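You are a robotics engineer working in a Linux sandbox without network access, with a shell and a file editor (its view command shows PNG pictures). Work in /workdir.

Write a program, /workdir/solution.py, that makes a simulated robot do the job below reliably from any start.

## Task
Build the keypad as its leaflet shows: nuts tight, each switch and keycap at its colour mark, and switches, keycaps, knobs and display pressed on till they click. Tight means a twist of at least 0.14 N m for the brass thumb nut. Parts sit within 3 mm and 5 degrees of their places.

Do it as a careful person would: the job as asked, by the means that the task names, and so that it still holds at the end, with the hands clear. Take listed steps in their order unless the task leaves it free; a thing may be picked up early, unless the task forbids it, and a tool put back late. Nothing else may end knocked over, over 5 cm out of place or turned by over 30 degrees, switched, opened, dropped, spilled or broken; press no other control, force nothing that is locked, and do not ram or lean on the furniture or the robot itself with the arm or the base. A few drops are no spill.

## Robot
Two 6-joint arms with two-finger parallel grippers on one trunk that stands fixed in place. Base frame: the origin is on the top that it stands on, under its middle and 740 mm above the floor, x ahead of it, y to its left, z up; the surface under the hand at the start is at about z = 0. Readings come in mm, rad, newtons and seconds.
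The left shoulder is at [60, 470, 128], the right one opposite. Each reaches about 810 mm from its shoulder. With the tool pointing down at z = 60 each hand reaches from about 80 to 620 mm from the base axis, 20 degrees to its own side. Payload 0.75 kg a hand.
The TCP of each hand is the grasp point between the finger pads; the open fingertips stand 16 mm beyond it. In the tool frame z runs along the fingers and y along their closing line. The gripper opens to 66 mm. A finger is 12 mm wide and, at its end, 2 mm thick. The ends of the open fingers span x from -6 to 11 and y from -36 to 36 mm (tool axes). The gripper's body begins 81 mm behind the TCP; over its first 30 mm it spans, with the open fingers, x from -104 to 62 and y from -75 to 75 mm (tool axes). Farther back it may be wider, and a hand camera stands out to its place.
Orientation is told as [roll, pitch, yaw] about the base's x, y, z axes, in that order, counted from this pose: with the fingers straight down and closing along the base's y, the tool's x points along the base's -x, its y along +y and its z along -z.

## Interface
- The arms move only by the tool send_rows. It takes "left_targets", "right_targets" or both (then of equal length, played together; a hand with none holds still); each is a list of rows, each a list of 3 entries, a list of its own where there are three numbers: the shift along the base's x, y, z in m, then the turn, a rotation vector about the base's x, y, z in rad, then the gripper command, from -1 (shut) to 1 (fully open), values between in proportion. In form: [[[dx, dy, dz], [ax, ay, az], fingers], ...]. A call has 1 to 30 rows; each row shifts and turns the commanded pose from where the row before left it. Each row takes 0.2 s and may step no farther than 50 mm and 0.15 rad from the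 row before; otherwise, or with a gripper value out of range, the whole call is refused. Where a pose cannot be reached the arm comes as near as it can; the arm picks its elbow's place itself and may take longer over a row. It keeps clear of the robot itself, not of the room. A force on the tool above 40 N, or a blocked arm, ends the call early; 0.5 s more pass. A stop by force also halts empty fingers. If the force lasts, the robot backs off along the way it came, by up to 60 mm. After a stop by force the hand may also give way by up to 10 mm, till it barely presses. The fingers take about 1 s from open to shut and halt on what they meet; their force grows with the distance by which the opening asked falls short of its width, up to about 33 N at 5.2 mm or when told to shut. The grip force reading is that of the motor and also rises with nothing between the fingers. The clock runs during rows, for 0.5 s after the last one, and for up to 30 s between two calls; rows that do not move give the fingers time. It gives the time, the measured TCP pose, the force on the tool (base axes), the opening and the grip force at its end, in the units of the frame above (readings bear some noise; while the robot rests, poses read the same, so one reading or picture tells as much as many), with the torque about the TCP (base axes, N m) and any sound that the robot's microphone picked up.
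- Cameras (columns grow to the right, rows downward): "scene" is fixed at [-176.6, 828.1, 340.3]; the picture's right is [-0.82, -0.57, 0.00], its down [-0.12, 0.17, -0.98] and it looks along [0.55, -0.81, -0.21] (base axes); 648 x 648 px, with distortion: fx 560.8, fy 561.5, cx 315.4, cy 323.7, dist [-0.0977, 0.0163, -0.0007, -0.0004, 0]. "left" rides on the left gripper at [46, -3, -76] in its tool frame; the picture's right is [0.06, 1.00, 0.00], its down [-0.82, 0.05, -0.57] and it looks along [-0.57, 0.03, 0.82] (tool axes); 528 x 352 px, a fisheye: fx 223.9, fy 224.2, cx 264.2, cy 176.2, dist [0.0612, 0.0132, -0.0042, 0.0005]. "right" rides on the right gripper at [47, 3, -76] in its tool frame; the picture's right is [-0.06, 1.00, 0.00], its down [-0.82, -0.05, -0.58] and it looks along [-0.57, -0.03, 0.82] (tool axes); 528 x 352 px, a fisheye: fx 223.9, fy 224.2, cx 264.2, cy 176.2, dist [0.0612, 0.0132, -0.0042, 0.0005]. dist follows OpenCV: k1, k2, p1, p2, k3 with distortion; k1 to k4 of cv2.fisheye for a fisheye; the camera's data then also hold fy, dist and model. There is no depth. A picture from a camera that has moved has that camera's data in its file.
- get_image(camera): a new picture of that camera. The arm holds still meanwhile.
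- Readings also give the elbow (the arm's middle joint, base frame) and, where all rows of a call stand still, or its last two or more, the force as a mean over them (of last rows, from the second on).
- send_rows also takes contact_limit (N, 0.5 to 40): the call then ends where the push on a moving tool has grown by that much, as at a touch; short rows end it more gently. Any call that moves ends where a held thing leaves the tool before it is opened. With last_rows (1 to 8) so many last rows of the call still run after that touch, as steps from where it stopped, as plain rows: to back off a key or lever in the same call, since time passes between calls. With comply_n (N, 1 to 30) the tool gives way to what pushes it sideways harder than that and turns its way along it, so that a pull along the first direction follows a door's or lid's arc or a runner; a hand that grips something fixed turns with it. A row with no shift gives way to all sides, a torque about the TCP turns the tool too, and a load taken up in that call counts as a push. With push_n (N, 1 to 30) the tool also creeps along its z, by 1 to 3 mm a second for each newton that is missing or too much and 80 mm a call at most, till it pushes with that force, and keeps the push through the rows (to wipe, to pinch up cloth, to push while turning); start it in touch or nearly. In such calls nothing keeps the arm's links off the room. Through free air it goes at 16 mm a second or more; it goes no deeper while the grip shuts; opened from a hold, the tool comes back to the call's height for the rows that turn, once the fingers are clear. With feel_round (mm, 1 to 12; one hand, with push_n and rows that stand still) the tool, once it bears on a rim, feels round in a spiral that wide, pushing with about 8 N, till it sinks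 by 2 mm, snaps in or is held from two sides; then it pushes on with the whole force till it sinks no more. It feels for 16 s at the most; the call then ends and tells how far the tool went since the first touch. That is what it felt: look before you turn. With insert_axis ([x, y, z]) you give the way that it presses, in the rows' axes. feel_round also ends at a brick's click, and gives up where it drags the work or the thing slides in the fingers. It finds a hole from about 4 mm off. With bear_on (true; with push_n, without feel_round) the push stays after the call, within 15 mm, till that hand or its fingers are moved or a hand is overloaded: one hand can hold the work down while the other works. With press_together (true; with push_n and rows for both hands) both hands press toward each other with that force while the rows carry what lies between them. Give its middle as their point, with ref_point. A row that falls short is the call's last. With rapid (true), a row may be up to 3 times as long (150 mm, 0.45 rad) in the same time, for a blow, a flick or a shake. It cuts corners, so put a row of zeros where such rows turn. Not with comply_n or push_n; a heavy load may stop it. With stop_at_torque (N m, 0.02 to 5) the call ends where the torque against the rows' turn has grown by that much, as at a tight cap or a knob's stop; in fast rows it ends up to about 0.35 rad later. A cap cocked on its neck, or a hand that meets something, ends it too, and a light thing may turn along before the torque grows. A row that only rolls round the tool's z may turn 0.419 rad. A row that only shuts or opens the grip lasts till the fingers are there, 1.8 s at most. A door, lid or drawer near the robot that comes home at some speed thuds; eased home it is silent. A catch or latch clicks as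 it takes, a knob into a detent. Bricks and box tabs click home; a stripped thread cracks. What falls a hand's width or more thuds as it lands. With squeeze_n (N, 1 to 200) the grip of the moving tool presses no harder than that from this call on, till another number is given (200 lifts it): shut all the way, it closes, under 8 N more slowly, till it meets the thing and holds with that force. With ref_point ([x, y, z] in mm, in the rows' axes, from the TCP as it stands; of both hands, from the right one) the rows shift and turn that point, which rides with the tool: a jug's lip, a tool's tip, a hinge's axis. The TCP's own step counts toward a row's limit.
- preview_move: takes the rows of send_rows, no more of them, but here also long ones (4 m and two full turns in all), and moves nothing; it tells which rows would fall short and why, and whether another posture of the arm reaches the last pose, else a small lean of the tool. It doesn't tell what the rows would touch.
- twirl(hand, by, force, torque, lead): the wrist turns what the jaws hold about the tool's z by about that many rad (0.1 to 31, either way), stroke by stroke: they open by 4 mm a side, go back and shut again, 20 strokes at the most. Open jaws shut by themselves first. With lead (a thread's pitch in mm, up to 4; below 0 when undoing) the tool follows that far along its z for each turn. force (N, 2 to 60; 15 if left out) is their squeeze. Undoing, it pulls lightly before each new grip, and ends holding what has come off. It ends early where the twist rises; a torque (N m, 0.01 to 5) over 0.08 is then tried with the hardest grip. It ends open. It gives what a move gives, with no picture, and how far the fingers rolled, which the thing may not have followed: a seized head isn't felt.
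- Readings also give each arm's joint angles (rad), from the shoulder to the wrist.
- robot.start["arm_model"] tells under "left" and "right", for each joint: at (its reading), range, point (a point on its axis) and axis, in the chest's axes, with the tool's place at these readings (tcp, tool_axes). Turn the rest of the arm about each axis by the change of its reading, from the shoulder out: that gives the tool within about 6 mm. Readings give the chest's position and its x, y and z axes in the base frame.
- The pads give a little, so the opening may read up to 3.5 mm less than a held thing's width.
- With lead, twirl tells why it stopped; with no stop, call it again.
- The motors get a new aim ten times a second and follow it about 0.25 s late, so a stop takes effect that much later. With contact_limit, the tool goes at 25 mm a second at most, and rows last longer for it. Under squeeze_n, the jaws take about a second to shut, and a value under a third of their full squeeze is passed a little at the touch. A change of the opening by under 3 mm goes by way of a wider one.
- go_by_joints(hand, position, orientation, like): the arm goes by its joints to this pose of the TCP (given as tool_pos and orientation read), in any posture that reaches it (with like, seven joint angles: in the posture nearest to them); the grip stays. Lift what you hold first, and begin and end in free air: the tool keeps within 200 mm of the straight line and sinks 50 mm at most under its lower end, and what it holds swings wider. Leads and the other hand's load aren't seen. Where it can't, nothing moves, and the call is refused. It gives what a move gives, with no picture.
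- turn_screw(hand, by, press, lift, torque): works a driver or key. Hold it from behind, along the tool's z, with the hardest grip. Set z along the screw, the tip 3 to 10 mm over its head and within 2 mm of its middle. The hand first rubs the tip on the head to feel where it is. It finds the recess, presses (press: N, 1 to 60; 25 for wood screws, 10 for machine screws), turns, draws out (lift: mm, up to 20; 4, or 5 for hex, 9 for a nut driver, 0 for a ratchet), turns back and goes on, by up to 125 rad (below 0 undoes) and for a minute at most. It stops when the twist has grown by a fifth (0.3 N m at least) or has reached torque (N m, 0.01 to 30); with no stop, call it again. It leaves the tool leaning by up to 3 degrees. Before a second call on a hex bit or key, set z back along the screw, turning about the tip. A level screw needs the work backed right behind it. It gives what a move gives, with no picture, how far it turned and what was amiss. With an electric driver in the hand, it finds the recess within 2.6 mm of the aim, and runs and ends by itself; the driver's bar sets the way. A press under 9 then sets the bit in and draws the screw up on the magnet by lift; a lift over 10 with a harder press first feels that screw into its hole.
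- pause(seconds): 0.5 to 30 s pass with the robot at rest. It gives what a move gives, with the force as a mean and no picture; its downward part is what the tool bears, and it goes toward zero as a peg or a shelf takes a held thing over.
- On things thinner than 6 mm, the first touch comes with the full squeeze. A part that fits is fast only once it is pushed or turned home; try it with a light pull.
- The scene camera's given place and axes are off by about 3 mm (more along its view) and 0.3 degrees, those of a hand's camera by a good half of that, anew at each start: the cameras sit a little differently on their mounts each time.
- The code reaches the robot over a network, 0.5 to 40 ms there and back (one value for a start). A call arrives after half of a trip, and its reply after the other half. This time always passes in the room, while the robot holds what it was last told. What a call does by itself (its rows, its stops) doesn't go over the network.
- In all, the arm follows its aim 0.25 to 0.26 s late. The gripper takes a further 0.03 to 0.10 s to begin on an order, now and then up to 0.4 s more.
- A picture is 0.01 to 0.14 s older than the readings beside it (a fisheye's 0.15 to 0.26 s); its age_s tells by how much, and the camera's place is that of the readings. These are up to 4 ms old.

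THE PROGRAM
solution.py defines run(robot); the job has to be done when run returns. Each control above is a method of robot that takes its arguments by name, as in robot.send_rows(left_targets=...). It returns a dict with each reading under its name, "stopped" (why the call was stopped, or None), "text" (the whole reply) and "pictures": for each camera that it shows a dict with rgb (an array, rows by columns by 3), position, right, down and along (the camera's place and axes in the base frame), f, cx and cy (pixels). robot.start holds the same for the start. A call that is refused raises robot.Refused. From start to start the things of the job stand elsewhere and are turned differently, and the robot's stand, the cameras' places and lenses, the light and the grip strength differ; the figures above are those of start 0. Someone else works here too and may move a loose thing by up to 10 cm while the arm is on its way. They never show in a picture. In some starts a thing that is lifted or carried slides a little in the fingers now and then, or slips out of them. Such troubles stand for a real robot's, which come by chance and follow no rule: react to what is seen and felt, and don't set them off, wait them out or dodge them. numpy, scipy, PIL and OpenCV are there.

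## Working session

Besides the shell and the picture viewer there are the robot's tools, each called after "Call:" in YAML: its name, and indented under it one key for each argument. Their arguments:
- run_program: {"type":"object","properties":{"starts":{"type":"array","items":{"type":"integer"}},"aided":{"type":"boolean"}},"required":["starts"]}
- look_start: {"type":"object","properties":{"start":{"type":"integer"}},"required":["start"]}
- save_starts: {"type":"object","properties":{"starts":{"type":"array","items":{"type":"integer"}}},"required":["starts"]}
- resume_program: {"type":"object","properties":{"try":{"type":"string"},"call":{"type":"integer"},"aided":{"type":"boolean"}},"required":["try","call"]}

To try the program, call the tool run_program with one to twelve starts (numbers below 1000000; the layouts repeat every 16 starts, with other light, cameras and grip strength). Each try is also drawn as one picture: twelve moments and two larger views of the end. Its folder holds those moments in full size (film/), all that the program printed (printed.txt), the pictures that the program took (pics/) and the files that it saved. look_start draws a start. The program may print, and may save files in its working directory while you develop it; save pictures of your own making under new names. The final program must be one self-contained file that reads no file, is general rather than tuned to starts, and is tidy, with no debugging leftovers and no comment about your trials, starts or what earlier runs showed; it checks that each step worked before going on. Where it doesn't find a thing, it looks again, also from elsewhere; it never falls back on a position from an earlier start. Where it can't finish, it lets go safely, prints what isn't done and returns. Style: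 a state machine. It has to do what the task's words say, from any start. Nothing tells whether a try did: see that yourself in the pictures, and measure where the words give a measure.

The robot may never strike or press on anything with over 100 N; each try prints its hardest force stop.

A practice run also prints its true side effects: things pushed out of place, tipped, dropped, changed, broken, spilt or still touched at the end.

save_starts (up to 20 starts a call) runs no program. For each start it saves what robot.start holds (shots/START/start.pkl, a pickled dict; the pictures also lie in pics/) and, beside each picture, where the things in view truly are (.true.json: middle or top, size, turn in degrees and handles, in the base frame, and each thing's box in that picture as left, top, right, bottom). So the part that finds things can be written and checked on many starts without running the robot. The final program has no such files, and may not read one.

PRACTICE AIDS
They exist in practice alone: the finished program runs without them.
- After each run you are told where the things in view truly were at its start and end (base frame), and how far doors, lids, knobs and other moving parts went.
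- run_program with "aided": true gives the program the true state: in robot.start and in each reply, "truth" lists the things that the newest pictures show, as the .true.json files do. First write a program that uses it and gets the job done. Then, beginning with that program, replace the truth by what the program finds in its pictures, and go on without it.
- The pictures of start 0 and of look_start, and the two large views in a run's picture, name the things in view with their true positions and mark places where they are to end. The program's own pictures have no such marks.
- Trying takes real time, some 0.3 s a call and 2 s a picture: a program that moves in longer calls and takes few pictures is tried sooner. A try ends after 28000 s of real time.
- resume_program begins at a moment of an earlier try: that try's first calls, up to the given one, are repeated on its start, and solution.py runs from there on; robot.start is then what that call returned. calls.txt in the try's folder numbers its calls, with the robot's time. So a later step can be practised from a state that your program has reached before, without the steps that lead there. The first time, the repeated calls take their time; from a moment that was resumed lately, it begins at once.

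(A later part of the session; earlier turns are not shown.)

```bash
cd /workdir; ls; ls tmp runs; cat tmp/kin.py; cat tmp/cam.py; cat tmp/base.py
```

```text
pics
runs
shots
solution.py
start0
tmp
runs:
002_start1
003_start2
004_start2
004_start3
004_start4
005_start14
005_start2
006_start18
006_start2
007_start0
008_start0
009_start0
010_start0
010_start3

tmp:
__pycache__
a.png
base.py
cam.py
k1.py
kin.py
mont.py
o1.py
plot.py
poses14.pkl
poses2.pkl
poses6_18.pkl
poses6_2.pkl
sheet.py
sheet0.png
sheet1.png
sheet2.png
sheet3.png
v0.py
v1.py
import numpy as np, cv2, pickle, time
from scipy.spatial.transform import Rotation as Rot
np.set_printoptions(precision=2,suppress=True,linewidth=200)
R0=np.diag([-1.,1.,-1.])
def rpy2R(o): return Rot.from_euler('xyz',o).as_matrix()@R0
def Ry(a): c,s=np.cos(a),np.sin(a);return np.array([[c,0,s],[0,1,0],[-s,0,c]])
def Rz(a): c,s=np.cos(a),np.sin(a);return np.array([[c,-s,0],[s,c,0],[0,0,1]])
def rv(R): return Rot.from_matrix(R).as_rotvec()
def fk(q,side=1,full=False):
    p=np.array([60,470.*side,128]);R=Rz(q[0]);A=[[0,0,1],R[:,1]];O=[p,p];R=R@Ry(q[1])
    p=p+R@[59.55,0,300];A.append(R[:,1]);O.append(p);R=R@Ry(q[2])
    p=p+R@[0,0,300];A.append(R[:,2]);O.append(p);R=R@Rz(q[3]);A.append(R[:,1]);O.append(p);R=R@Ry(q[4]);A.append(R[:,2]);O.append(p);R=R@Rz(q[5])
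    p=p+R[:,2]*199.8
    if full: return p,R,np.array(A),np.array(O)
    return p,R
def jac(q,side=1):
    p,R,A,O=fk(q,side,True);return np.vstack([np.cross(A,p-O).T,A.T])
def ik(p,R,q,side=1):
    q=np.array(q,float)
    for i in range(8):
        a,B=fk(q,side);q+=np.linalg.solve(jac(q,side),np.r_[p-a,rv(R@B.T)])
    return q
def q6(j,side): return np.array(j)[[0,1,3,4,5,6]]*([-1,1,1,-1,1,-1] if side>0 else 1)
def qread(r,h):
    side=1 if h=='left' else -1
    q=q6(r[h+'_joint angles'],side);p,R=fk(q,side);J=jac(q,side)
    W=np.r_[[1/.04]*3,[1/.0005]*3]
    A=np.vstack([J*W[:,None],np.eye(6)/.0006]);b=np.r_[np.r_[np.array(r[h+'_tool_pos'])-p,rv(rpy2R(r[h+'_orientation'])@R.T)]*W,np.zeros(6)]
    return q+np.linalg.lstsq(A,b,rcond=None)[0]
import numpy as np, cv2
from scipy.spatial.transform import Rotation as Rot
from scipy.optimize import least_squares
def camRT(p):
    R=np.array([p['right'],p['down'],p['along']],float).T
    u,_,v=np.linalg.svd(R); return u@v,np.array(p['position'],float)
def proj(p,X,R=None,t=None):
    if R is None: R,t=camRT(p)
    c=(np.atleast_2d(X)-t)@R
    k=p['dist']
    if p['model']=='fisheye':
        r=np.hypot(c[:,0],c[:,1])+1e-12; th=np.arctan2(r,c[:,2]); t2=th*th
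        d=th*(1+t2*(k[0]+t2*(k[1]+t2*(k[2]+t2*k[3]))))
        return np.c_[p['cx']+p['f']*d*c[:,0]/r,p['cy']+p['fy']*d*c[:,1]/r]
    x=c[:,0]/c[:,2];y=c[:,1]/c[:,2];r2=x*x+y*y;s=1+k[0]*r2+k[1]*r2*r2
    return np.c_[p['cx']+p['f']*(x*s+2*k[2]*x*y+k[3]*(r2+2*x*x)),p['cy']+p['fy']*(y*s+k[2]*(r2+2*y*y)+2*k[3]*x*y)]
def corners(t):
    s=np.array(t['size'])/2;c=np.array([[a,b,d] for a in(-1,1) for b in(-1,1) for d in(-1,1)])*s
    return c@Rot.from_euler('z',t['yaw'],degrees=True).as_matrix().T+t['centre']
def fit_true(p,things):
    R,t=camRT(p)
    T=[x for x in things if 'box' in x and x['tilt']==0 and x['box'][0]>-60 and x['box'][1]>-60 and x['box'][2]<600 and x['box'][3]<400]
    if len(T)<3: return None
    def res(v):
        R2=Rot.from_rotvec(v[:3]).as_matrix()@R;o=[]
        for x in T:
            u=proj(p,corners(x),R2,t+v[3:]); o+=list(np.r_[u.min(0),u.max(0)]-x['box'])
        return np.array(o)
    s=least_squares(res,np.zeros(6),loss='soft_l1')
    return s.x,np.sqrt(np.mean(s.fun**2)),len(T),np.sqrt(np.mean(res(np.zeros(6))**2))
import numpy as np, cv2, os, sys, time, pickle
from scipy.spatial.transform import Rotation as Rot
R0=np.diag([-1.,1.,-1.])
LOG=open('log.txt','w')
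def log(*a): print(*a,file=LOG,flush=True)
def rpy2R(o): return Rot.from_euler('xyz',o).as_matrix()@R0
DATA=[]
class Arm:
    def __init__(s,robot,h):
        s.robot=robot;s.h=h;s.r=robot.start;s.g=1.0
        s.cp=s.pos();s.cR=s.R()
    def pos(s): return np.array(s.r[s.h+'_tool_pos'])
    def R(s): return rpy2R(s.r[s.h+'_orientation'])
    def send(s,rows,**k):
        s.r=s.robot.send_rows(**{s.h+'_targets':rows},**k); return s.r
    def go(s,p,o=None,g=None,step=45,hold=0,**k):
        if g is not None: s.g=g
        d=np.array(p,float)-s.cp
        R=s.cR if o is None else rpy2R(o)
        rv=Rot.from_matrix(R@s.cR.T).as_rotvec()
        n=int(max(1,np.ceil(np.linalg.norm(d)/step),np.ceil(np.linalg.norm(rv)/0.14)))
        rows=[[list(d/n/1000),list(rv/n),s.g]]*n+[[[0,0,0],[0,0,0],s.g]]*hold
        for i in range(0,len(rows),30): s.send(rows[i:i+30],**k)
        s.cp=np.array(p,float);s.cR=R
        log('go',s.h,p,o,'->',s.pos(),s.r[s.h+'_orientation'],s.r['stopped'],s.r['time'],s.r[s.h+'_contact_force'])
    def pic(s):
        r=s.robot.get_image(camera=s.h)
        DATA.append(dict(h=s.h,pic=r['pictures'][s.h],truth=r.get('truth'),r={k:v for k,v in s.r.items() if k not in('pictures','truth')},cp=s.cp,cR=s.cR))
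        return r
def save(robot): pickle.dump(dict(data=DATA,start=robot.start),open('data.pkl','wb'))
```

```bash
cd /workdir; cat tmp/v0.py; cat tmp/v1.py; cat tmp/k1.py; cat tmp/mont.py; cat tmp/plot.py
```

```text
import numpy as np, cv2, pickle
from cam import *
np.set_printoptions(precision=2,suppress=True,linewidth=170)
def Rz(a): return Rot.from_euler('z',a).as_matrix()
def rect(x0,x1,y0,y1,z,step=3,hole=False,m=2):
    P=[];T=[]
    c=np.array([[x0,y0],[x1,y0],[x1,y1],[x0,y1]],float)
    if hole: c=c[::-1]
    for a,b in zip(c,np.roll(c,-1,0)):
        L=np.linalg.norm(b-a);n=max(2,int(L/step));t=(b-a)/L
        for s in np.linspace(m,L-m,n): P.append([*(a+t*s),z]);T.append([*t,0])
    return np.array(P),np.array(T)
def sample(im,uv):
    return cv2.remap(im,uv[...,0].astype(np.float32),uv[...,1].astype(np.float32),cv2.INTER_LINEAR,borderMode=cv2.BORDER_REPLICATE)
def edges(score,uv,n,r):
    s=np.arange(-r-1,r+1.01,0.5)
    pr=sample(score,uv[:,None]+n[:,None]*s[None,:,None])
    g=pr[:,:-4]-pr[:,4:]; s=s[2:-2]
    i=np.clip(np.argmax(g*(1-0.3*(s/r)**2),1),1,len(s)-2);k=np.arange(len(uv))
    a,b,c=g[k,i-1],g[k,i],g[k,i+1]
    return s[i]+0.5*np.clip(0.5*(a-c)/np.minimum(a-2*b+c,-1e-6),-1,1),b
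def scores(rgb):
    f=rgb.astype(np.float32);r,g,b=f[...,0],f[...,1],f[...,2]
    return dict(pink=np.clip(np.minimum(r-g,(b-g)*3),0,None),green=np.clip(g-np.maximum(r,b),0,None)*2)
def ortho(p,R,t,c,yaw,z,w,h,s):
    X,Y=np.meshgrid(np.arange(-w/2,w/2+1e-6,s),np.arange(h/2,-h/2-1e-6,-s))
    P=np.c_[X.ravel(),Y.ravel(),0*X.ravel()]@Rz(yaw).T+[c[0],c[1],z]
    uv=proj(p,P,R,t).reshape(*X.shape,2).astype(np.float32)
    return cv2.remap(p['rgb'],uv[...,0],uv[...,1],cv2.INTER_CUBIC)
def world(T):
    out=[]
    for n,key,w,h,z in(('damper frame','pink',172,28,23),('keypad circuit board','green',232,56,None)):
        t=T[n];z=z or t['foot_top_z'][0]+1.6
        P,D=rect(-w/2,w/2,-h/2,h/2,0);R=Rz(np.radians(t['yaw']))
        out.append((key,P@R.T+[t['centre'][0],t['centre'][1],z],D@R.T))
    return out
def coarse(p,W,S):
    R,t=camRT(p);best=None
    M={k:cv2.GaussianBlur((v>25).astype(np.float32),(0,0),3) for k,v in S.items()}
    pts=[(k,P+np.cross([0,0,1],D)*4,P-np.cross([0,0,1],D)*5) for k,P,D in W]
    def f(v):
        R2=Rot.from_rotvec(v[:3]).as_matrix()@R
        return -sum((sample(M[k],proj(p,A[::2],R2,t+v[3:]*200)[None])-sample(M[k],proj(p,B[::2],R2,t+v[3:]*200)[None])).sum() for k,A,B in pts)
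    rng=np.random.default_rng(0);m=np.zeros(6);sg=np.array([.05,.05,.05,.03,.03,.02])
    for it in range(12):
        V=m+rng.normal(size=(150,6))*sg;c=np.array([f(v) for v in V]);e=V[np.argsort(c)[:20]];m=e.mean(0);sg=0.5*sg+0.5*e.std(0)
    return Rot.from_rotvec(m[:3]).as_matrix()@R,t+m[3:]*200
def refine(p,W,S,R,t):
    for r in(6,4,3,2,2):
        O=[]
        for k,P,D in W:
            uv=proj(p,P,R,t);d=proj(p,P+D*.1,R,t)-uv;d/=np.linalg.norm(d,axis=1)[:,None];n=np.c_[-d[:,1],d[:,0]]
            o,g=edges(S[k],uv,n,r)
            ok=(g>12)&(uv[:,0]>5)&(uv[:,0]<522)&(uv[:,1]>3)&(uv[:,1]<348)&(sample(p['rgb'].max(2),(uv+n*4)[None])[0]>55)
            O.append((P[ok],(uv+n*o[:,None])[ok],n[ok]))
        P,U,N=[np.vstack(x) for x in zip(*O)]
        if len(P)<30: return None
        s=least_squares(lambda v:((proj(p,P,Rot.from_rotvec(v[:3]).as_matrix()@R,t+v[3:])-U)*N).sum(1),np.zeros(6),loss='cauchy',f_scale=.5,x_scale=[.005]*3+[1]*3)
        R=Rot.from_rotvec(s.x[:3]).as_matrix()@R;t=t+s.x[3:]
    return R,t,np.median(np.abs(s.fun)),len(P)
if __name__=='__main__':
    for st in(2,14):
        D=pickle.load(open(f'../runs/005_start{st}/data.pkl','rb'));T={t['name']:t for t in D['start']['truth']};W=world(T);out=[]
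        for i,d in enumerate(D['data']):
            if d['h']!='left': continue
            p=d['pic'];S=scores(p['rgb']);R0,t0=camRT(p);R,t=coarse(p,W,S);f=refine(p,W,S,R,t)
            if f is None: continue
            R,t=f[:2];out.append((i,R,t,f[2],f[3]))
            print(st,i,d['r']['left_joint angles'],np.degrees(Rot.from_matrix(R@R0.T).as_rotvec()),t-t0,round(f[2],2),f[3])
        pickle.dump(out,open(f'poses{st}.pkl','wb'))
from v0 import *
import sys
from scipy.sparse import lil_matrix
def box(x0,x1,y0,y1,zt,th,hole=False,step=3):
    P,T=rect(x0,x1,y0,y1,zt,step,hole);return P,T,np.full(len(P),th)
def cat(*m): return tuple(np.concatenate(x) for x in zip(*m))
MOD={'damper frame':('pink',23,cat(box(-86,86,-14,14,0,3),box(-56,56,-8,8,0,3,True))),
 'keypad circuit board':('green',21.6,box(-116,116,-28,28,0,1.6)),
 'switch plate':('dark',22,box(-88,88,-15.5,15.5,0,1.6))}
def meas(p,S,R,t,OP,r,fm):
    O=[]
    for j,(n,(k,z,(P,D,th))) in enumerate(MOD.items()):
        Ro=Rz(OP[j][2]);c=np.array([OP[j][0],OP[j][1],z])
        W=P@Ro.T+c;Dw=D@Ro.T;out=np.cross(Dw,[0,0,1])
        vis=((t-W)*out).sum(1)>0
        Q=P.copy();Q[vis,2]-=th[vis];W=Q@Ro.T+c
        uv=proj(p,W,R,t);d=proj(p,W+Dw*.1,R,t)-uv;d/=np.linalg.norm(d,axis=1)[:,None];nn=np.c_[-d[:,1],d[:,0]]
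        nn*=np.sign(((proj(p,W+out*.1,R,t)-uv)*nn).sum(1))[:,None]
        o,g=edges(S[k],uv,nn,r)
        ok=(g>12)&(uv[:,0]>5)&(uv[:,0]<522)&(uv[:,1]>3)&(uv[:,1]<348)&(sample(fm,uv[None])[0]<.1)
        if r<=2: ok&=~vis|(k=='dark')
        O.append((np.full(ok.sum(),j),Q[ok],(uv+nn*o[:,None])[ok],nn[ok]))
    return [np.concatenate(x) for x in zip(*O)]
ZS=np.array([v[1] for v in MOD.values()])
def wpts(J,Q,OP,sc=None):
    OP=np.array(OP);c,s=np.cos(OP[J,2]),np.sin(OP[J,2])
    if sc is not None: Q=Q*np.c_[sc[J],np.ones(len(J))]
    return np.c_[c*Q[:,0]-s*Q[:,1]+OP[J,0],s*Q[:,0]+c*Q[:,1]+OP[J,1],Q[:,2]+ZS[J]]
def fitpose(p,M,R,t,OP):
    J,Q,U,N=M;W=wpts(J,Q,OP)
    s=least_squares(lambda v:((proj(p,W,Rot.from_rotvec(v[:3]).as_matrix()@R,t+v[3:])-U)*N).sum(1),np.zeros(6),loss='cauchy',f_scale=.4,x_scale=[.005]*3+[1]*3)
    return Rot.from_rotvec(s.x[:3]).as_matrix()@R,t+s.x[3:],s
if __name__=='__main__':
  for st in(2,18):
    D=pickle.load(open(f'../runs/006_start{st}/data.pkl','rb'));T={t['name']:t for t in D['start']['truth']};W=world(T)
    OP=[[*T[n]['centre'][:2],np.radians(T[n]['yaw'])] for n in MOD]
    med=np.percentile([d['pic']['rgb'].max(2) for d in D['data']],85,axis=0)
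    fm=cv2.dilate((med<75).astype(np.float32),np.ones((9,9)))
    V=[]
    for i,d in enumerate(D['data']):
        p=d['pic'];S=scores(p['rgb']);S['dark']=-p['rgb'].astype(np.float32).mean(2);R,t=coarse(p,W,S)
        for r in(6,4,3,2):
            M=meas(p,S,R,t,OP,r,fm)
            if len(M[0])<30: break
            R,t,s=fitpose(p,M,R,t,OP)
        else: V.append([i,p,S,R,t,M,s])
    for it in range(4):
        # joint Gauss-Newton, object 0 fixed
        H=np.zeros((6,6));g=np.zeros(6)
        for v in V:
            i,p,S,R,t,M,s=v;M=meas(p,S,R,t,OP,2,fm);R,t,s=fitpose(p,M,R,t,OP);v[3:]=R,t,M,s
            J,Q,U,N=M;f=lambda OP,R,t:((proj(p,wpts(J,Q,OP),R,t)-U)*N).sum(1);r0=f(OP,R,t);w=1/(1+(r0/.4)**2)
            A=np.array([(f(OP,Rot.from_rotvec(e[:3]*1e-4).as_matrix()@R,t+e[3:]*1e-4)-r0)/1e-4 for e in np.eye(6)]).T
            B=np.array([(f(np.array(OP)+np.r_[0,0,0,e*1e-4].reshape(3,3),R,t)-r0)/1e-4 for e in np.eye(6)]).T
            Bp=B-A@np.linalg.solve(A.T@(A*w[:,None]),A.T@(B*w[:,None]));H+=Bp.T@(Bp*w[:,None]);g+=Bp.T@(w*r0)
        OP=np.array(OP)-np.r_[0,0,0,np.linalg.solve(H,g)].reshape(3,3)
    print(OP)
    out=[]
    for i,p,S,R,t,M,s in V:
        d=D['data'][i];R0,t0=camRT(p);I=s.jac.T@s.jac
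        out.append(dict(i=i,R=R,t=t,I=I,R0=R0,t0=t0,r=d['r'],cp=d['cp'],cR=d['cR'],med=np.median(np.abs(s.fun)),n=len(s.fun)))
        if i<12: print(st,i,d['r']['left_joint angles'],np.degrees(Rot.from_matrix(R@R0.T).as_rotvec()),t-t0,round(out[-1]['med'],2),len(s.fun))
    print(len(out));pickle.dump(out,open(f'poses6_{st}.pkl','wb'))
from v0 import *
R0=np.diag([-1.,1.,-1.])
def rpy2R(o): return Rot.from_euler('xyz',o).as_matrix()@R0
def Ry(a): c,s=np.cos(a),np.sin(a);return np.array([[c,0,s],[0,1,0],[-s,0,c]])
def Rz(a): c,s=np.cos(a),np.sin(a);return np.array([[c,-s,0],[s,c,0],[0,0,1]])
def fk(q,side=1,full=False):
    # q: 6 joints, right-arm signs
    p=np.array([60,470.*side,128]);R=Rz(q[0]);A=[[0,0,1],R[:,1]];O=[p,p];R=R@Ry(q[1])
    p=p+R@[59.55,0,300];A.append(R[:,1]);O.append(p);R=R@Ry(q[2])
    p=p+R@[0,0,300];A.append(R[:,2]);O.append(p);R=R@Rz(q[3]);A.append(R[:,1]);O.append(p);R=R@Ry(q[4]);A.append(R[:,2]);O.append(p);R=R@Rz(q[5])
    p=p+R[:,2]*199.8
    if full: return p,R,np.array(A),np.array(O)
    return p,R
def jac(q,side=1):
    p,R,A,O=fk(q,side,True);return np.vstack([np.cross(A,p-O).T,A.T])
def ik(p,R,q,side=1):
    q=np.array(q,float)
    for i in range(8):
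        a,B=fk(q,side);q+=np.linalg.solve(jac(q,side),np.r_[p-a,Rot.from_matrix(R@B.T).as_rotvec()])
    return q
def q6(j,side): return np.array(j)[[0,1,3,4,5,6]]*([-1,1,1,-1,1,-1] if side>0 else 1)
def grav(q,side=1):
    p,R,A,O=fk(q,side,True)
    pts=[((O[1]+O[2])/2,.8,1),((O[2]+O[3])/2,.75,2),(O[3]+R[:,2]*70+R[:,0]*10,.9,5)];t=np.zeros(6)
    for x,m,n in pts:
        for j in range(n+1): t[j]+=A[j]@np.cross((x-O[j])/1000,[0,0,-9.81*m])
    return t
if __name__=='__main__':
  for st in(2,18):
    V=pickle.load(open(f'poses6_{st}.pkl','rb'));V=[v for v in V if v['n']>100 and v['med']<.3]
    C=[]
    for v in V:
        r=v['r'];q=q6(r['left_joint angles'],1);v['q']=q;p,R=fk(q);C.append(np.r_[R.T@(v['t0']-p),Rot.from_matrix(R.T@v['R0']).as_rotvec()])
    C=np.array(C);mt=C[:,:3].mean(0);mR=Rot.from_rotvec(C[:,3:].mean(0)).as_matrix();print(C.std(0)*[1,1,1,1e3,1e3,1e3])
    for v in V:
        R=v['R0']@mR.T;v['q']=ik(v['t0']-R@mt,R,v['q']);v['g']=grav(v['q']);qc=ik(v['cp'],v['cR'],v['q']);v['e']=qc-v['q'];v['s']=np.clip(v['e']/0.003,-1,1)
        w,U=np.linalg.eigh(v['I']);v['L']=(U*np.sqrt(w)).T
    print('cmd-meas abs',np.percentile(np.abs([v['e'] for v in V]),[10,50,90],axis=0)*1000)
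    def res(x,use,raw=False):
        o=[]
        for v in V:
            q=v['q']+x[:6]+use[0]*x[6:12]*v['g']+use[1]*x[12:18]*v['s']+use[2]*(x[30:36]*np.sin(v['q'])+x[36:42]*np.cos(v['q']))
            p,R=fk(q);t=p+R@(mt+x[18:21]*100);Rc=R@Rot.from_rotvec(x[21:24]).as_matrix()@mR
            B=Rot.from_rotvec(x[24:27]).as_matrix();t=B@(t-[60,470,0])+[60,470,0]+x[27:30]*100;Rc=B@Rc
            e=np.r_[Rot.from_matrix(Rc@v['R'].T).as_rotvec(),t-v['t']]
            if raw: o.append(np.r_[np.degrees(e[:3]),e[3:]+np.cross(e[:3],[0,0,-150])])
            else:
                Cv=np.linalg.inv(v['I'])*0.5**2*4+np.diag([.001**2]*3+[.2**2]*3);o+=list(np.linalg.solve(np.linalg.cholesky(Cv),e))
        if raw: return np.array(o)
        return np.r_[o,x/np.r_[[.05]*6,[.02]*6,[.01]*6,[.015]*3,[.003]*3,[.005]*3,[.01]*3,[.02]*12]]
    for use in([0,0,0],[1,0,0],[1,1,0],[1,1,1]):
        s=least_squares(res,np.zeros(42),args=(use,),loss='soft_l1');x=s.x
        print(st,use,len(V),round(s.cost),'mad',np.median(np.abs(res(x,use,True)),0)*1.48)
        print('  off',np.degrees(x[:6]),'comp',np.degrees(x[6:12]),'back',np.degrees(x[12:18]));print('  mount',x[18:21]*100,np.degrees(x[21:24]),'base',np.degrees(x[24:27]),x[27:30]*100,np.degrees(x[30:]))
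import sys,cv2,numpy as np
# usage: mont.py out cols scale rot files...
out,cols,sc,rot=sys.argv[1],int(sys.argv[2]),float(sys.argv[3]),int(sys.argv[4])
ims=[]
for f in sys.argv[5:]:
    im=cv2.imread(f)
    if rot: im=im[::-1,::-1]
    im=cv2.resize(im,None,fx=sc,fy=sc,interpolation=cv2.INTER_CUBIC if sc>1 else cv2.INTER_AREA)
    cv2.putText(im,f.split('/')[-1][:-4],(3,14),0,0.45,(0,255,255),1)
    ims.append(im)
H=max(i.shape[0] for i in ims);W=max(i.shape[1] for i in ims)
ims=[cv2.copyMakeBorder(i,0,H-i.shape[0],0,W-i.shape[1],0) for i in ims]
while len(ims)%cols: ims.append(np.zeros_like(ims[0]))
cv2.imwrite(out,np.vstack([np.hstack(ims[i:i+cols]) for i in range(0,len(ims),cols)]))
import numpy as np,cv2
COL=[(0,0,255),(0,160,0),(255,0,0),(0,170,200),(200,0,200),(0,0,0),(200,200,0),(120,120,120)]
def plot(Y,title='',w=380,h=230,X=None):
    Y=np.array(Y,float);Y=Y[:,None] if Y.ndim==1 else Y
    im=np.full((h,w,3),255,np.uint8);lo,hi=np.nanmin(Y),np.nanmax(Y);hi+=1e-9
    X=np.arange(len(Y)) if X is None else np.array(X,float);x=30+(X-X.min())/(np.ptp(X)+1e-9)*(w-35);f=lambda v:h-8-(v-lo)/(hi-lo)*(h-25)
    st=10**np.floor(np.log10((hi-lo)/2));st*=2 if (hi-lo)/st>10 else 1
    for v in np.arange(np.ceil(lo/st),hi/st)*st:
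        cv2.line(im,(30,int(f(v))),(w,int(f(v))),(225,225,225),1);cv2.putText(im,f'{v:g}',(0,int(f(v))+3),0,.33,(0,0,0),1)
    for j in range(Y.shape[1]):
        P=np.c_[x,f(Y[:,j])].astype(np.int32);cv2.polylines(im,[P],False,COL[j%8],1,cv2.LINE_AA)
    cv2.putText(im,title,(40,12),0,.45,(0,0,0),1);return im
def grid(ims,cols,f='/workdir/tmp/a.png'):
    H=max(i.shape[0] for i in ims);W=max(i.shape[1] for i in ims)
    ims=[cv2.copyMakeBorder(i,0,H-i.shape[0],0,W-i.shape[1],0) for i in ims]
    while len(ims)%cols: ims.append(np.zeros_like(ims[0]))
    cv2.imwrite(f,np.vstack([np.hstack(ims[i:i+cols]) for i in range(0,len(ims),cols)]))
```

View /workdir/start0/pics/000_scene.png

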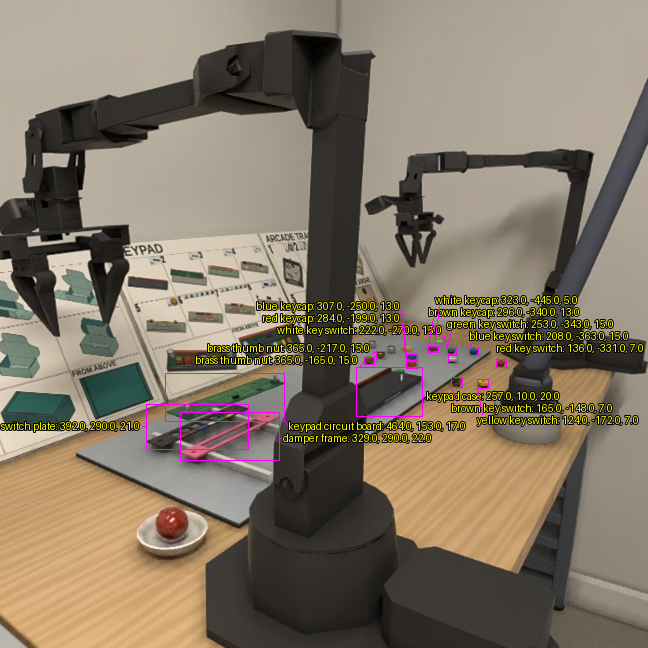

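```bash
cd /workdir; ls runs/005_start2 runs/005_start2/pics runs/004_start2/pics shots/0 shots/0/pics pics start0/pics; cat shots/0/pics/000_scene.true.json | head -c 5000
```

```text
pics:

runs/004_start2/pics:
000_left.json
000_left.png
000_right.json
000_right.png
000_scene.json
000_scene.png

runs/005_start2:
calls.txt
data.pkl
film
film.png
log.txt
pics
printed.txt
solution.py

runs/005_start2/pics:
000_left.json
000_left.png
000_right.json
000_right.png
000_scene.json
000_scene.png
002_left.json
002_left.png
004_left.json
004_left.png
006_left.json
006_left.png
009_left.json
009_left.png
011_left.json
011_left.png
014_left.json
014_left.png
016_left.json
016_left.png
019_left.json
019_left.png
021_left.json
021_left.png
023_left.json
023_left.png
026_left.json
026_left.png
028_left.json
028_left.png
030_left.json
030_left.png
033_left.json
033_left.png
035_left.json
035_left.png
038_left.json
038_left.png
040_left.json
040_left.png
042_left.json
042_left.png
045_left.json
045_left.png
047_left.json
047_left.png
049_left.json
049_left.png
052_left.json
052_left.png
054_left.json
054_left.png
057_left.json
057_left.png
059_left.json
059_left.png
061_left.json
061_left.png
064_left.json
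064_left.png
066_left.json
066_left.png
069_left.json
069_left.png
072_right.json
072_right.png
075_right.json
075_right.png
077_right.json
077_right.png
079_right.json
079_right.png
082_right.json
082_right.png
084_right.json
084_right.png
087_right.json
087_right.png
089_right.json
089_right.png
091_right.json
091_right.png
094_right.json
094_right.png
096_right.json
096_right.png
098_right.json
098_right.png
101_right.json
101_right.png
103_right.json
103_right.png
105_right.json
105_right.png
107_right.json
107_right.png
109_right.json
109_right.png
112_right.json
112_right.png
114_right.json
114_right.png
116_right.json
116_right.png
118_right.json
118_right.png
121_right.json
121_right.png
123_right.json
123_right.png
125_right.json
125_right.png
127_right.json
127_right.png
129_right.json
129_right.png
132_right.json
132_right.png
134_right.json
134_right.png
136_right.json
136_right.png
139_right.json
139_right.png

shots/0:
pics
start.pkl

shots/0/pics:
000_left.json
000_left.png
000_left.true.json
000_right.json
000_right.png
000_right.true.json
000_scene.json
000_scene.png
000_scene.true.json

start0/pics:
000_left.json
000_left.png
000_right.json
000_right.png
000_scene.json
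000_scene.png
{"time_s": 0.0, "things": [{"name": "keypad case", "centre": [257.0, 10.0, 20.0], "size": [244.0, 70.0, 24.0], "yaw": -90.0, "tilt": 0, "foot_top_z": [8.0, 32.0], "box": [356, 367, 422, 416]}, {"name": "keypad circuit board", "centre": [464.0, 153.0, 17.0], "size": [232.0, 56.0, 19.0], "yaw": 87.0, "tilt": 0, "foot_top_z": [8.0, 27.0], "box": [165, 373, 284, 421]}, {"name": "damper frame", "centre": [329.0, 290.0, 22.0], "size": [172.0, 28.0, 3.0], "yaw": -90.0, "tilt": 0, "foot_top_z": [20.0, 23.0], "box": [180, 412, 279, 460]}, {"name": "switch plate", "centre": [392.0, 290.0, 21.0], "size": [176.0, 31.0, 2.0], "yaw": -90.0, "tilt": 0, "foot_top_z": [20.0, 22.0], "box": [146, 404, 248, 449]}, {"name": "brass thumb nut", "centre": [365.0, -165.0, 15.0], "size": [20.0, 19.0, 13.0], "yaw": -90.0, "tilt": 0, "foot_top_z": [8.0, 21.0], "box": [364, 357, 374, 364]}, {"name": "brass thumb nut", "centre": [365.0, -217.0, 15.0], "size": [20.0, 19.0, 13.0], "yaw": -90.0, "tilt": 0, "foot_top_z": [8.0, 21.0], "box": [376, 351, 385, 359]}, {"name": "red key switch", "centre": [136.0, -331.0, 7.0], "size": [16.0, 16.0, 15.0], "yaw": -86.0, "tilt": 0, "foot_top_z": [0.0, 15.0], "box": [496, 359, 506, 367]}, {"name": "brown key switch", "centre": [165.0, -148.0, 7.0], "size": [16.0, 16.0, 15.0], "yaw": -1.0, "tilt": 144, "foot_top_z": [-4.0, 18.0], "box": [451, 377, 462, 387]}, {"name": "blue key switch", "centre": [208.0, -363.0, 15.0], "size": [16.0, 16.0, 15.0], "yaw": -7.0, "tilt": 0, "foot_top_z": [8.0, 23.0], "box": [469, 347, 478, 355]}, {"name": "white key switch", "centre": [222.0, -270.0, 15.0], "size": [16.0, 16.0, 15.0], "yaw": -177.0, "tilt": 0, "foot_top_z": [8.0, 23.0], "box": [448, 355, 457, 363]}, {"name": "green key switch", "centre": [253.0, -343.0, 15.0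], "size": [16.0, 16.0, 15.0], "yaw": -90.0, "tilt": 0, "foot_top_z": [8.0, 23.0], "box": [447, 347, 456, 354]}, {"name": "yellow key switch", "centre": [124.0, -172.0, 7.0], "size": [16.0, 16.0, 15.0], "yaw": -45.0, "tilt": 0, "foot_top_z": [0.0, 15.0], "box": [477, 379, 488, 388]}, {"name": "red keycap", "centre": [284.0, -199.0, 13.0], "size": [18.0, 18.0, 10.0], "yaw": 176.0, "tilt": 0, "foot_top_z": [8.0, 18.0], "box": [406, 361, 417, 368]}, {"name": "brown keycap", "centre": [296.0, -340.0, 13.0], "size": [18.0, 18.0, 10.0], "yaw": -124.0, "tilt": 0, "foot_top_z": [8.0, 18.0], "box": [428, 346, 438, 352]}, {"name": "blue keycap", "centre": [307.0, -250.0, 13.0], "size": [18.0, 18.0, 10.0], "yaw": -90.0, "tilt": 0, "foot_top_z": [8.0, 18.0], "box": [406, 354, 417, 360]}, {"name": "white keycap", "centre": [323.0, -445.0, 5.0], "size": [18.0, 18.0, 10.0], "yaw": 9.0, "tilt": 0, "foot_top_z": [0.0, 10.0], "box": [435, 339, 443, 343]}]}
```

```bash
cd /workdir; P=runs/005_start2/pics; python3 tmp/mont.py tmp/a.png 3 1 1 $P/042_left.png $P/047_left.png $P/054_left.png $P/059_left.png $P/064_left.png $P/069_left.png $P/075_right.png $P/084_right.png $P/094_right.png $P/105_right.png $P/118_right.png $P/129_right.png; cat runs/005_start2/solution.py; grep -n "go" runs/005_start2/log.txt | cut -c1-120 | head -80
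```

```text
import numpy as np, cv2, os, sys, time, pickle
from scipy.spatial.transform import Rotation as Rot
R0=np.diag([-1.,1.,-1.])
LOG=open('log.txt','w')
def log(*a): print(*a,file=LOG,flush=True)
def rpy2R(o): return Rot.from_euler('xyz',o).as_matrix()@R0
DATA=[]
class Arm:
    def __init__(s,robot,h):
        s.robot=robot;s.h=h;s.r=robot.start;s.g=1.0
        s.cp=s.pos();s.cR=s.R()
    def pos(s): return np.array(s.r[s.h+'_tool_pos'])
    def R(s): return rpy2R(s.r[s.h+'_orientation'])
    def send(s,rows,**k):
        s.r=s.robot.send_rows(**{s.h+'_targets':rows},**k); return s.r
    def go(s,p,o=None,g=None,step=45,hold=0,**k):
        if g is not None: s.g=g
        d=np.array(p,float)-s.cp
        R=s.cR if o is None else rpy2R(o)
        rv=Rot.from_matrix(R@s.cR.T).as_rotvec()
        n=int(max(1,np.ceil(np.linalg.norm(d)/step),np.ceil(np.linalg.norm(rv)/0.14)))
        rows=[[list(d/n/1000),list(rv/n),s.g]]*n+[[[0,0,0],[0,0,0],s.g]]*hold
        for i in range(0,len(rows),30): s.send(rows[i:i+30],**k)
        s.cp=np.array(p,float);s.cR=R
        log('go',s.h,p,o,'->',s.pos(),s.r[s.h+'_orientation'],s.r['stopped'],s.r['time'],s.r[s.h+'_contact_force'])
    def pic(s):
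        r=s.robot.get_image(camera=s.h)
        DATA.append(dict(h=s.h,pic=r['pictures'][s.h],truth=r.get('truth'),r={k:v for k,v in s.r.items() if k not in('pictures','truth')},cp=s.cp,cR=s.cR))
        return r
def save(robot): pickle.dump(dict(data=DATA,start=robot.start),open('data.pkl','wb'))
def run(robot):
    R=Arm(robot,'right');L=Arm(robot,'left')
    T={t['name']:t for t in robot.start['truth']} if isinstance(robot.start['truth'],list) else {t['name']:t for t in robot.start['truth']['things']}
    rng=np.random.default_rng(1)
    def look(A,c,z,yaw,back=25,pitch=0,roll=0):
        p=[c[0]+back*np.cos(yaw),c[1]+back*np.sin(yaw),z]
        A.go(p,[roll,pitch,yaw],hold=2);A.pic()
    for n in ('switch plate','damper frame','keypad circuit board'):
        c=np.array(T[n]['centre'])
        look(L,c,130,0,50)
        for dy in (60,0,-60): look(L,c+[0,dy,0],70,0)
        look(L,c,70,-1.57,0);
        look(L,c,100,-2.9,30); look(L,c,100,-1.57,0); look(L,c,100,1.0,0)
    c=np.array(T['keypad case']['centre'])
    look(L,c,130,0,50);look(L,c+[0,70,0],70,0);look(L,c+[0,70,0],70,-1.57);look(L,c+[0,50,0],80,-2.9);look(L,c+[0,50,0],80,-1.57)
    L.go([300,400,150],[0,0,0])
    for x,y in ((400,-400),(400,-300),(400,-200),(320,-150),(320,-250),(320,-350),(240,-350),(240,-250),(220,-150),(150,-200)):
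        look(R,[x,y],110,0);look(R,[x,y],55,0);look(R,[x,y],60,rng.uniform(-1.5,2.5),pitch=rng.uniform(-.2,.2),roll=rng.uniform(-.2,.2))
    save(robot)
1:go left [np.float64(451.0), np.float64(286.0), 130] [0, 0, 0] -> [446.  288.8 127.9] [0.011, 0.003, -0.003] None 2.2 [
2:go left [np.float64(426.0), np.float64(346.0), 70] [0, 0, 0] -> [424.5 344.6  65.3] [0.009, 0.011, -0.002] None 3.6 [3
3:go left [np.float64(426.0), np.float64(286.0), 70] [0, 0, 0] -> [422.3 288.4  67.8] [0.009, 0.0, -0.004] None 4.9 [-2.
4:go left [np.float64(426.0), np.float64(226.0), 70] [0, 0, 0] -> [421.8 229.   68. ] [0.013, 0.002, -0.005] None 6.3 [-
5:go left [np.float64(401.0), np.float64(286.0), 70] [0, 0, -1.57] -> [398.3 285.2  65.1] [-0.026, -0.004, -1.568] None 
6:go left [np.float64(371.87125504551227), np.float64(278.82252012358055), 100] [0, 0, -2.9] -> [371.7 281.7  96.5] [-0.
7:go left [np.float64(401.0), np.float64(286.0), 100] [0, 0, -1.57] -> [396.2 286.6  98.9] [-0.021, -0.007, -1.587] None
8:go left [np.float64(401.0), np.float64(286.0), 100] [0, 0, 1.0] -> [397.4 289.2  99.3] [0.021, -0.019, 1.004] None 20.
9:go left [np.float64(387.0), np.float64(284.0), 130] [0, 0, 0] -> [384.5 287.8 122.7] [0.019, 0.016, 0.011] None 22.9 [
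10:go left [np.float64(362.0), np.float64(344.0), 70] [0, 0, 0] -> [359.1 344.7  67.7] [0.009, 0.007, 0.0] None 24.2 [2.
11:go left [np.float64(362.0), np.float64(284.0), 70] [0, 0, 0] -> [358.4 287.7  69.2] [0.009, 0.0, 0.0] None 25.6 [-2.8
12:go left [np.float64(362.0), np.float64(224.0), 70] [0, 0, 0] -> [357.7 230.6  68.7] [0.012, 0.0, -0.001] None 26.9 [-
13:go left [np.float64(337.0), np.float64(284.0), 70] [0, 0, -1.57] -> [333.5 283.3  68. ] [-0.016, -0.002, -1.571] None
14:go left [np.float64(307.87125504551227), np.float64(276.82252012358055), 100] [0, 0, -2.9] -> [306.2 280.1  98.4] [-0
15:go left [np.float64(337.0), np.float64(284.0), 100] [0, 0, -1.57] -> [331.1 285.7 100.8] [-0.017, -0.005, -1.579] Non
16:go left [np.float64(337.0), np.float64(284.0), 100] [0, 0, 1.0] -> [333.4 288.2 100.5] [0.015, -0.017, 0.998] None 41
17:go left [np.float64(306.0), np.float64(281.0), 130] [0, 0, 0] -> [306.  283.8 129.5] [0.014, -0.005, 0.009] None 43.5
18:go left [np.float64(281.0), np.float64(341.0), 70] [0, 0, 0] -> [276.5 340.9  71. ] [0.009, -0.005, -0.002] None 44.9
19:go left [np.float64(281.0), np.float64(281.0), 70] [0, 0, 0] -> [275.4 286.7  73.3] [0.009, -0.009, -0.001] None 46.3
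20:go left [np.float64(281.0), np.float64(221.0), 70] [0, 0, 0] -> [277.1 227.7  71.4] [0.012, -0.009, 0.0] None 47.6 [-
21:go left [np.float64(256.0), np.float64(281.0), 70] [0, 0, -1.57] -> [252.7 280.8  71.4] [-0.015, -0.003, -1.573] None
22:go left [np.float64(226.87125504551227), np.float64(273.82252012358055), 100] [0, 0, -2.9] -> [223.9 278.5  99.7] [-0
23:go left [np.float64(256.0), np.float64(281.0), 100] [0, 0, -1.57] -> [250.2 283.6 102.1] [-0.012, -0.003, -1.581] Non
24:go left [np.float64(256.0), np.float64(281.0), 100] [0, 0, 1.0] -> [252.2 285.5 101.8] [0.016, -0.019, 0.998] None 61
25:go left [np.float64(325.0), np.float64(1.0), 130] [0, 0, 0] -> [323.9   4.8 126.8] [0.026, -0.009, 0.009] None 64.2 [
26:go left [np.float64(300.0), np.float64(71.0), 70] [0, 0, 0] -> [294.6  72.3  60.7] [0.035, -0.002, -0.002] None 65.8 
27:go left [np.float64(275.01990816776834), np.float64(46.000007926704136), 70] [0, 0, -1.57] -> [273.1  51.3  69.1] [-0
28:go left [np.float64(250.72604587126023), np.float64(45.01876676965044), 80] [0, 0, -2.9] -> [251.   49.   70.9] [-0.0
29:go left [np.float64(275.01990816776834), np.float64(26.000007926704136), 80] [0, 0, -1.57] -> [268.8  29.7  77.4] [-0
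30:go left [300, 400, 150] [0, 0, 0] -> [298.3 398.1 151.9] [0.007, -0.004, -0.01] None 78.0 [1.6, -1.4, -0.7]
31:go right [np.float64(425.0), np.float64(-400.0), 110] [0, 0, 0] -> [ 421.8 -400.3  110.2] [-0.005, -0.002, 0.002] Non
32:go right [np.float64(425.0), np.float64(-400.0), 55] [0, 0, 0] -> [ 424.8 -399.8   58.6] [-0.003, -0.008, 0.002] None
33:go right [np.float64(421.3484923534109), np.float64(-386.99070047095705), 60] [-0.14233615491214652, 0.18018547853037
34:go right [np.float64(425.0), np.float64(-300.0), 110] [0, 0, 0] -> [ 422.1 -304.9  100. ] [-0.019, 0.019, 0.002] None
35:go right [np.float64(425.0), np.float64(-300.0), 55] [0, 0, 0] -> [ 425.7 -302.8   57.6] [-0.005, -0.009, 0.003] None
36:go right [np.float64(383.44405346502765), np.float64(-281.2676580660309), 60] [-0.030669420410969733, -0.075267419195
37:go right [np.float64(425.0), np.float64(-200.0), 110] [0, 0, 0] -> [ 422.5 -204.   106.5] [-0.011, 0.002, 0.002] None
38:go right [np.float64(425.0), np.float64(-200.0), 55] [0, 0, 0] -> [ 426.1 -201.    56.4] [-0.002, -0.008, 0.002] None
39:go right [np.float64(394.0570931941884), np.float64(-175.7166341151512), 60] [0.019837475069223787, -0.03632034545233
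40:go right [np.float64(345.0), np.float64(-150.0), 110] [0, 0, 0] -> [ 343.8 -152.7   97.6] [-0.026, 0.009, 0.002] None
41:go right [np.float64(345.0), np.float64(-150.0), 55] [0, 0, 0] -> [ 345.6 -149.8   54.8] [-0.007, -0.007, 0.002] None
42:go right [np.float64(324.5011392906412), np.float64(-174.59145674998223), 60] [0.015257325287711287, 0.10140524346992
43:go right [np.float64(345.0), np.float64(-250.0), 110] [0, 0, 0] -> [ 342.6 -248.7  103.8] [-0.018, 0.007, -0.002] Non
44:go right [np.float64(345.0), np.float64(-250.0), 55] [0, 0, 0] -> [ 343.1 -248.2   55.5] [-0.005, -0.009, 0.002] None
45:go right [np.float64(344.5912750899198), np.float64(-254.5021316564366), 60] [-0.07872206828334201, 0.115371481371361
46:go right [np.float64(345.0), np.float64(-350.0), 110] [0, 0, 0] -> [ 345.8 -346.3  107.9] [-0.012, 0.001, -0.005] Non
47:go right [np.float64(345.0), np.float64(-350.0), 55] [0, 0, 0] -> [ 343.4 -347.3   57.7] [-0.005, -0.01, -0.002] None
48:go right [np.float64(343.7777081842057), np.float64(-342.2785627305043), 60] [-0.038754805421148314, -0.1463833211011
49:go right [np.float64(265.0), np.float64(-350.0), 110] [0, 0, 0] -> [ 265.8 -350.   110. ] [-0.011, -0.007, 0.007] Non
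50:go right [np.float64(265.0), np.float64(-350.0), 55] [0, 0, 0] -> [ 265.4 -349.5   61. ] [-0.005, -0.014, 0.007] None
51:go right [np.float64(259.34181409793223), np.float64(-365.8396410123787), 60] [0.10014586905202105, -0.09507466382326
52:go right [np.float64(265.0), np.float64(-250.0), 110] [0, 0, 0] -> [ 263.4 -252.5  108.4] [-0.016, -0.002, -0.009] No
53:go right [np.float64(265.0), np.float64(-250.0), 55] [0, 0, 0] -> [ 264.8 -249.9   58.3] [-0.005, -0.009, -0.005] Non
54:go right [np.float64(263.2317465202386), np.float64(-259.23503944871834), 60] [0.1922948799204955, -0.005923610227345
55:go right [np.float64(245.0), np.float64(-150.0), 110] [0, 0, 0] -> [ 242.7 -154.   105.7] [-0.014, -0.007, -0.009] No
56:go right [np.float64(245.0), np.float64(-150.0), 55] [0, 0, 0] -> [ 245.  -149.6   57.2] [-0.005, -0.012, -0.003] Non
57:go right [np.float64(202.492236222547), np.float64(-132.15404226406145), 60] [0.016490742218973675, 0.089915976309413
58:go right [np.float64(175.0), np.float64(-200.0), 110] [0, 0, 0] -> [ 174.  -200.2  107.2] [-0.019, -0.007, 0.011] Non
59:go right [np.float64(175.0), np.float64(-200.0), 55] [0, 0, 0] -> [ 173.1 -200.7   57.4] [-0.007, -0.011, 0.01] None 
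60:go right [np.float64(173.09951224215638), np.float64(-209.56099022980715), 60] [0.18797016528645305, -0.1357391964899
```

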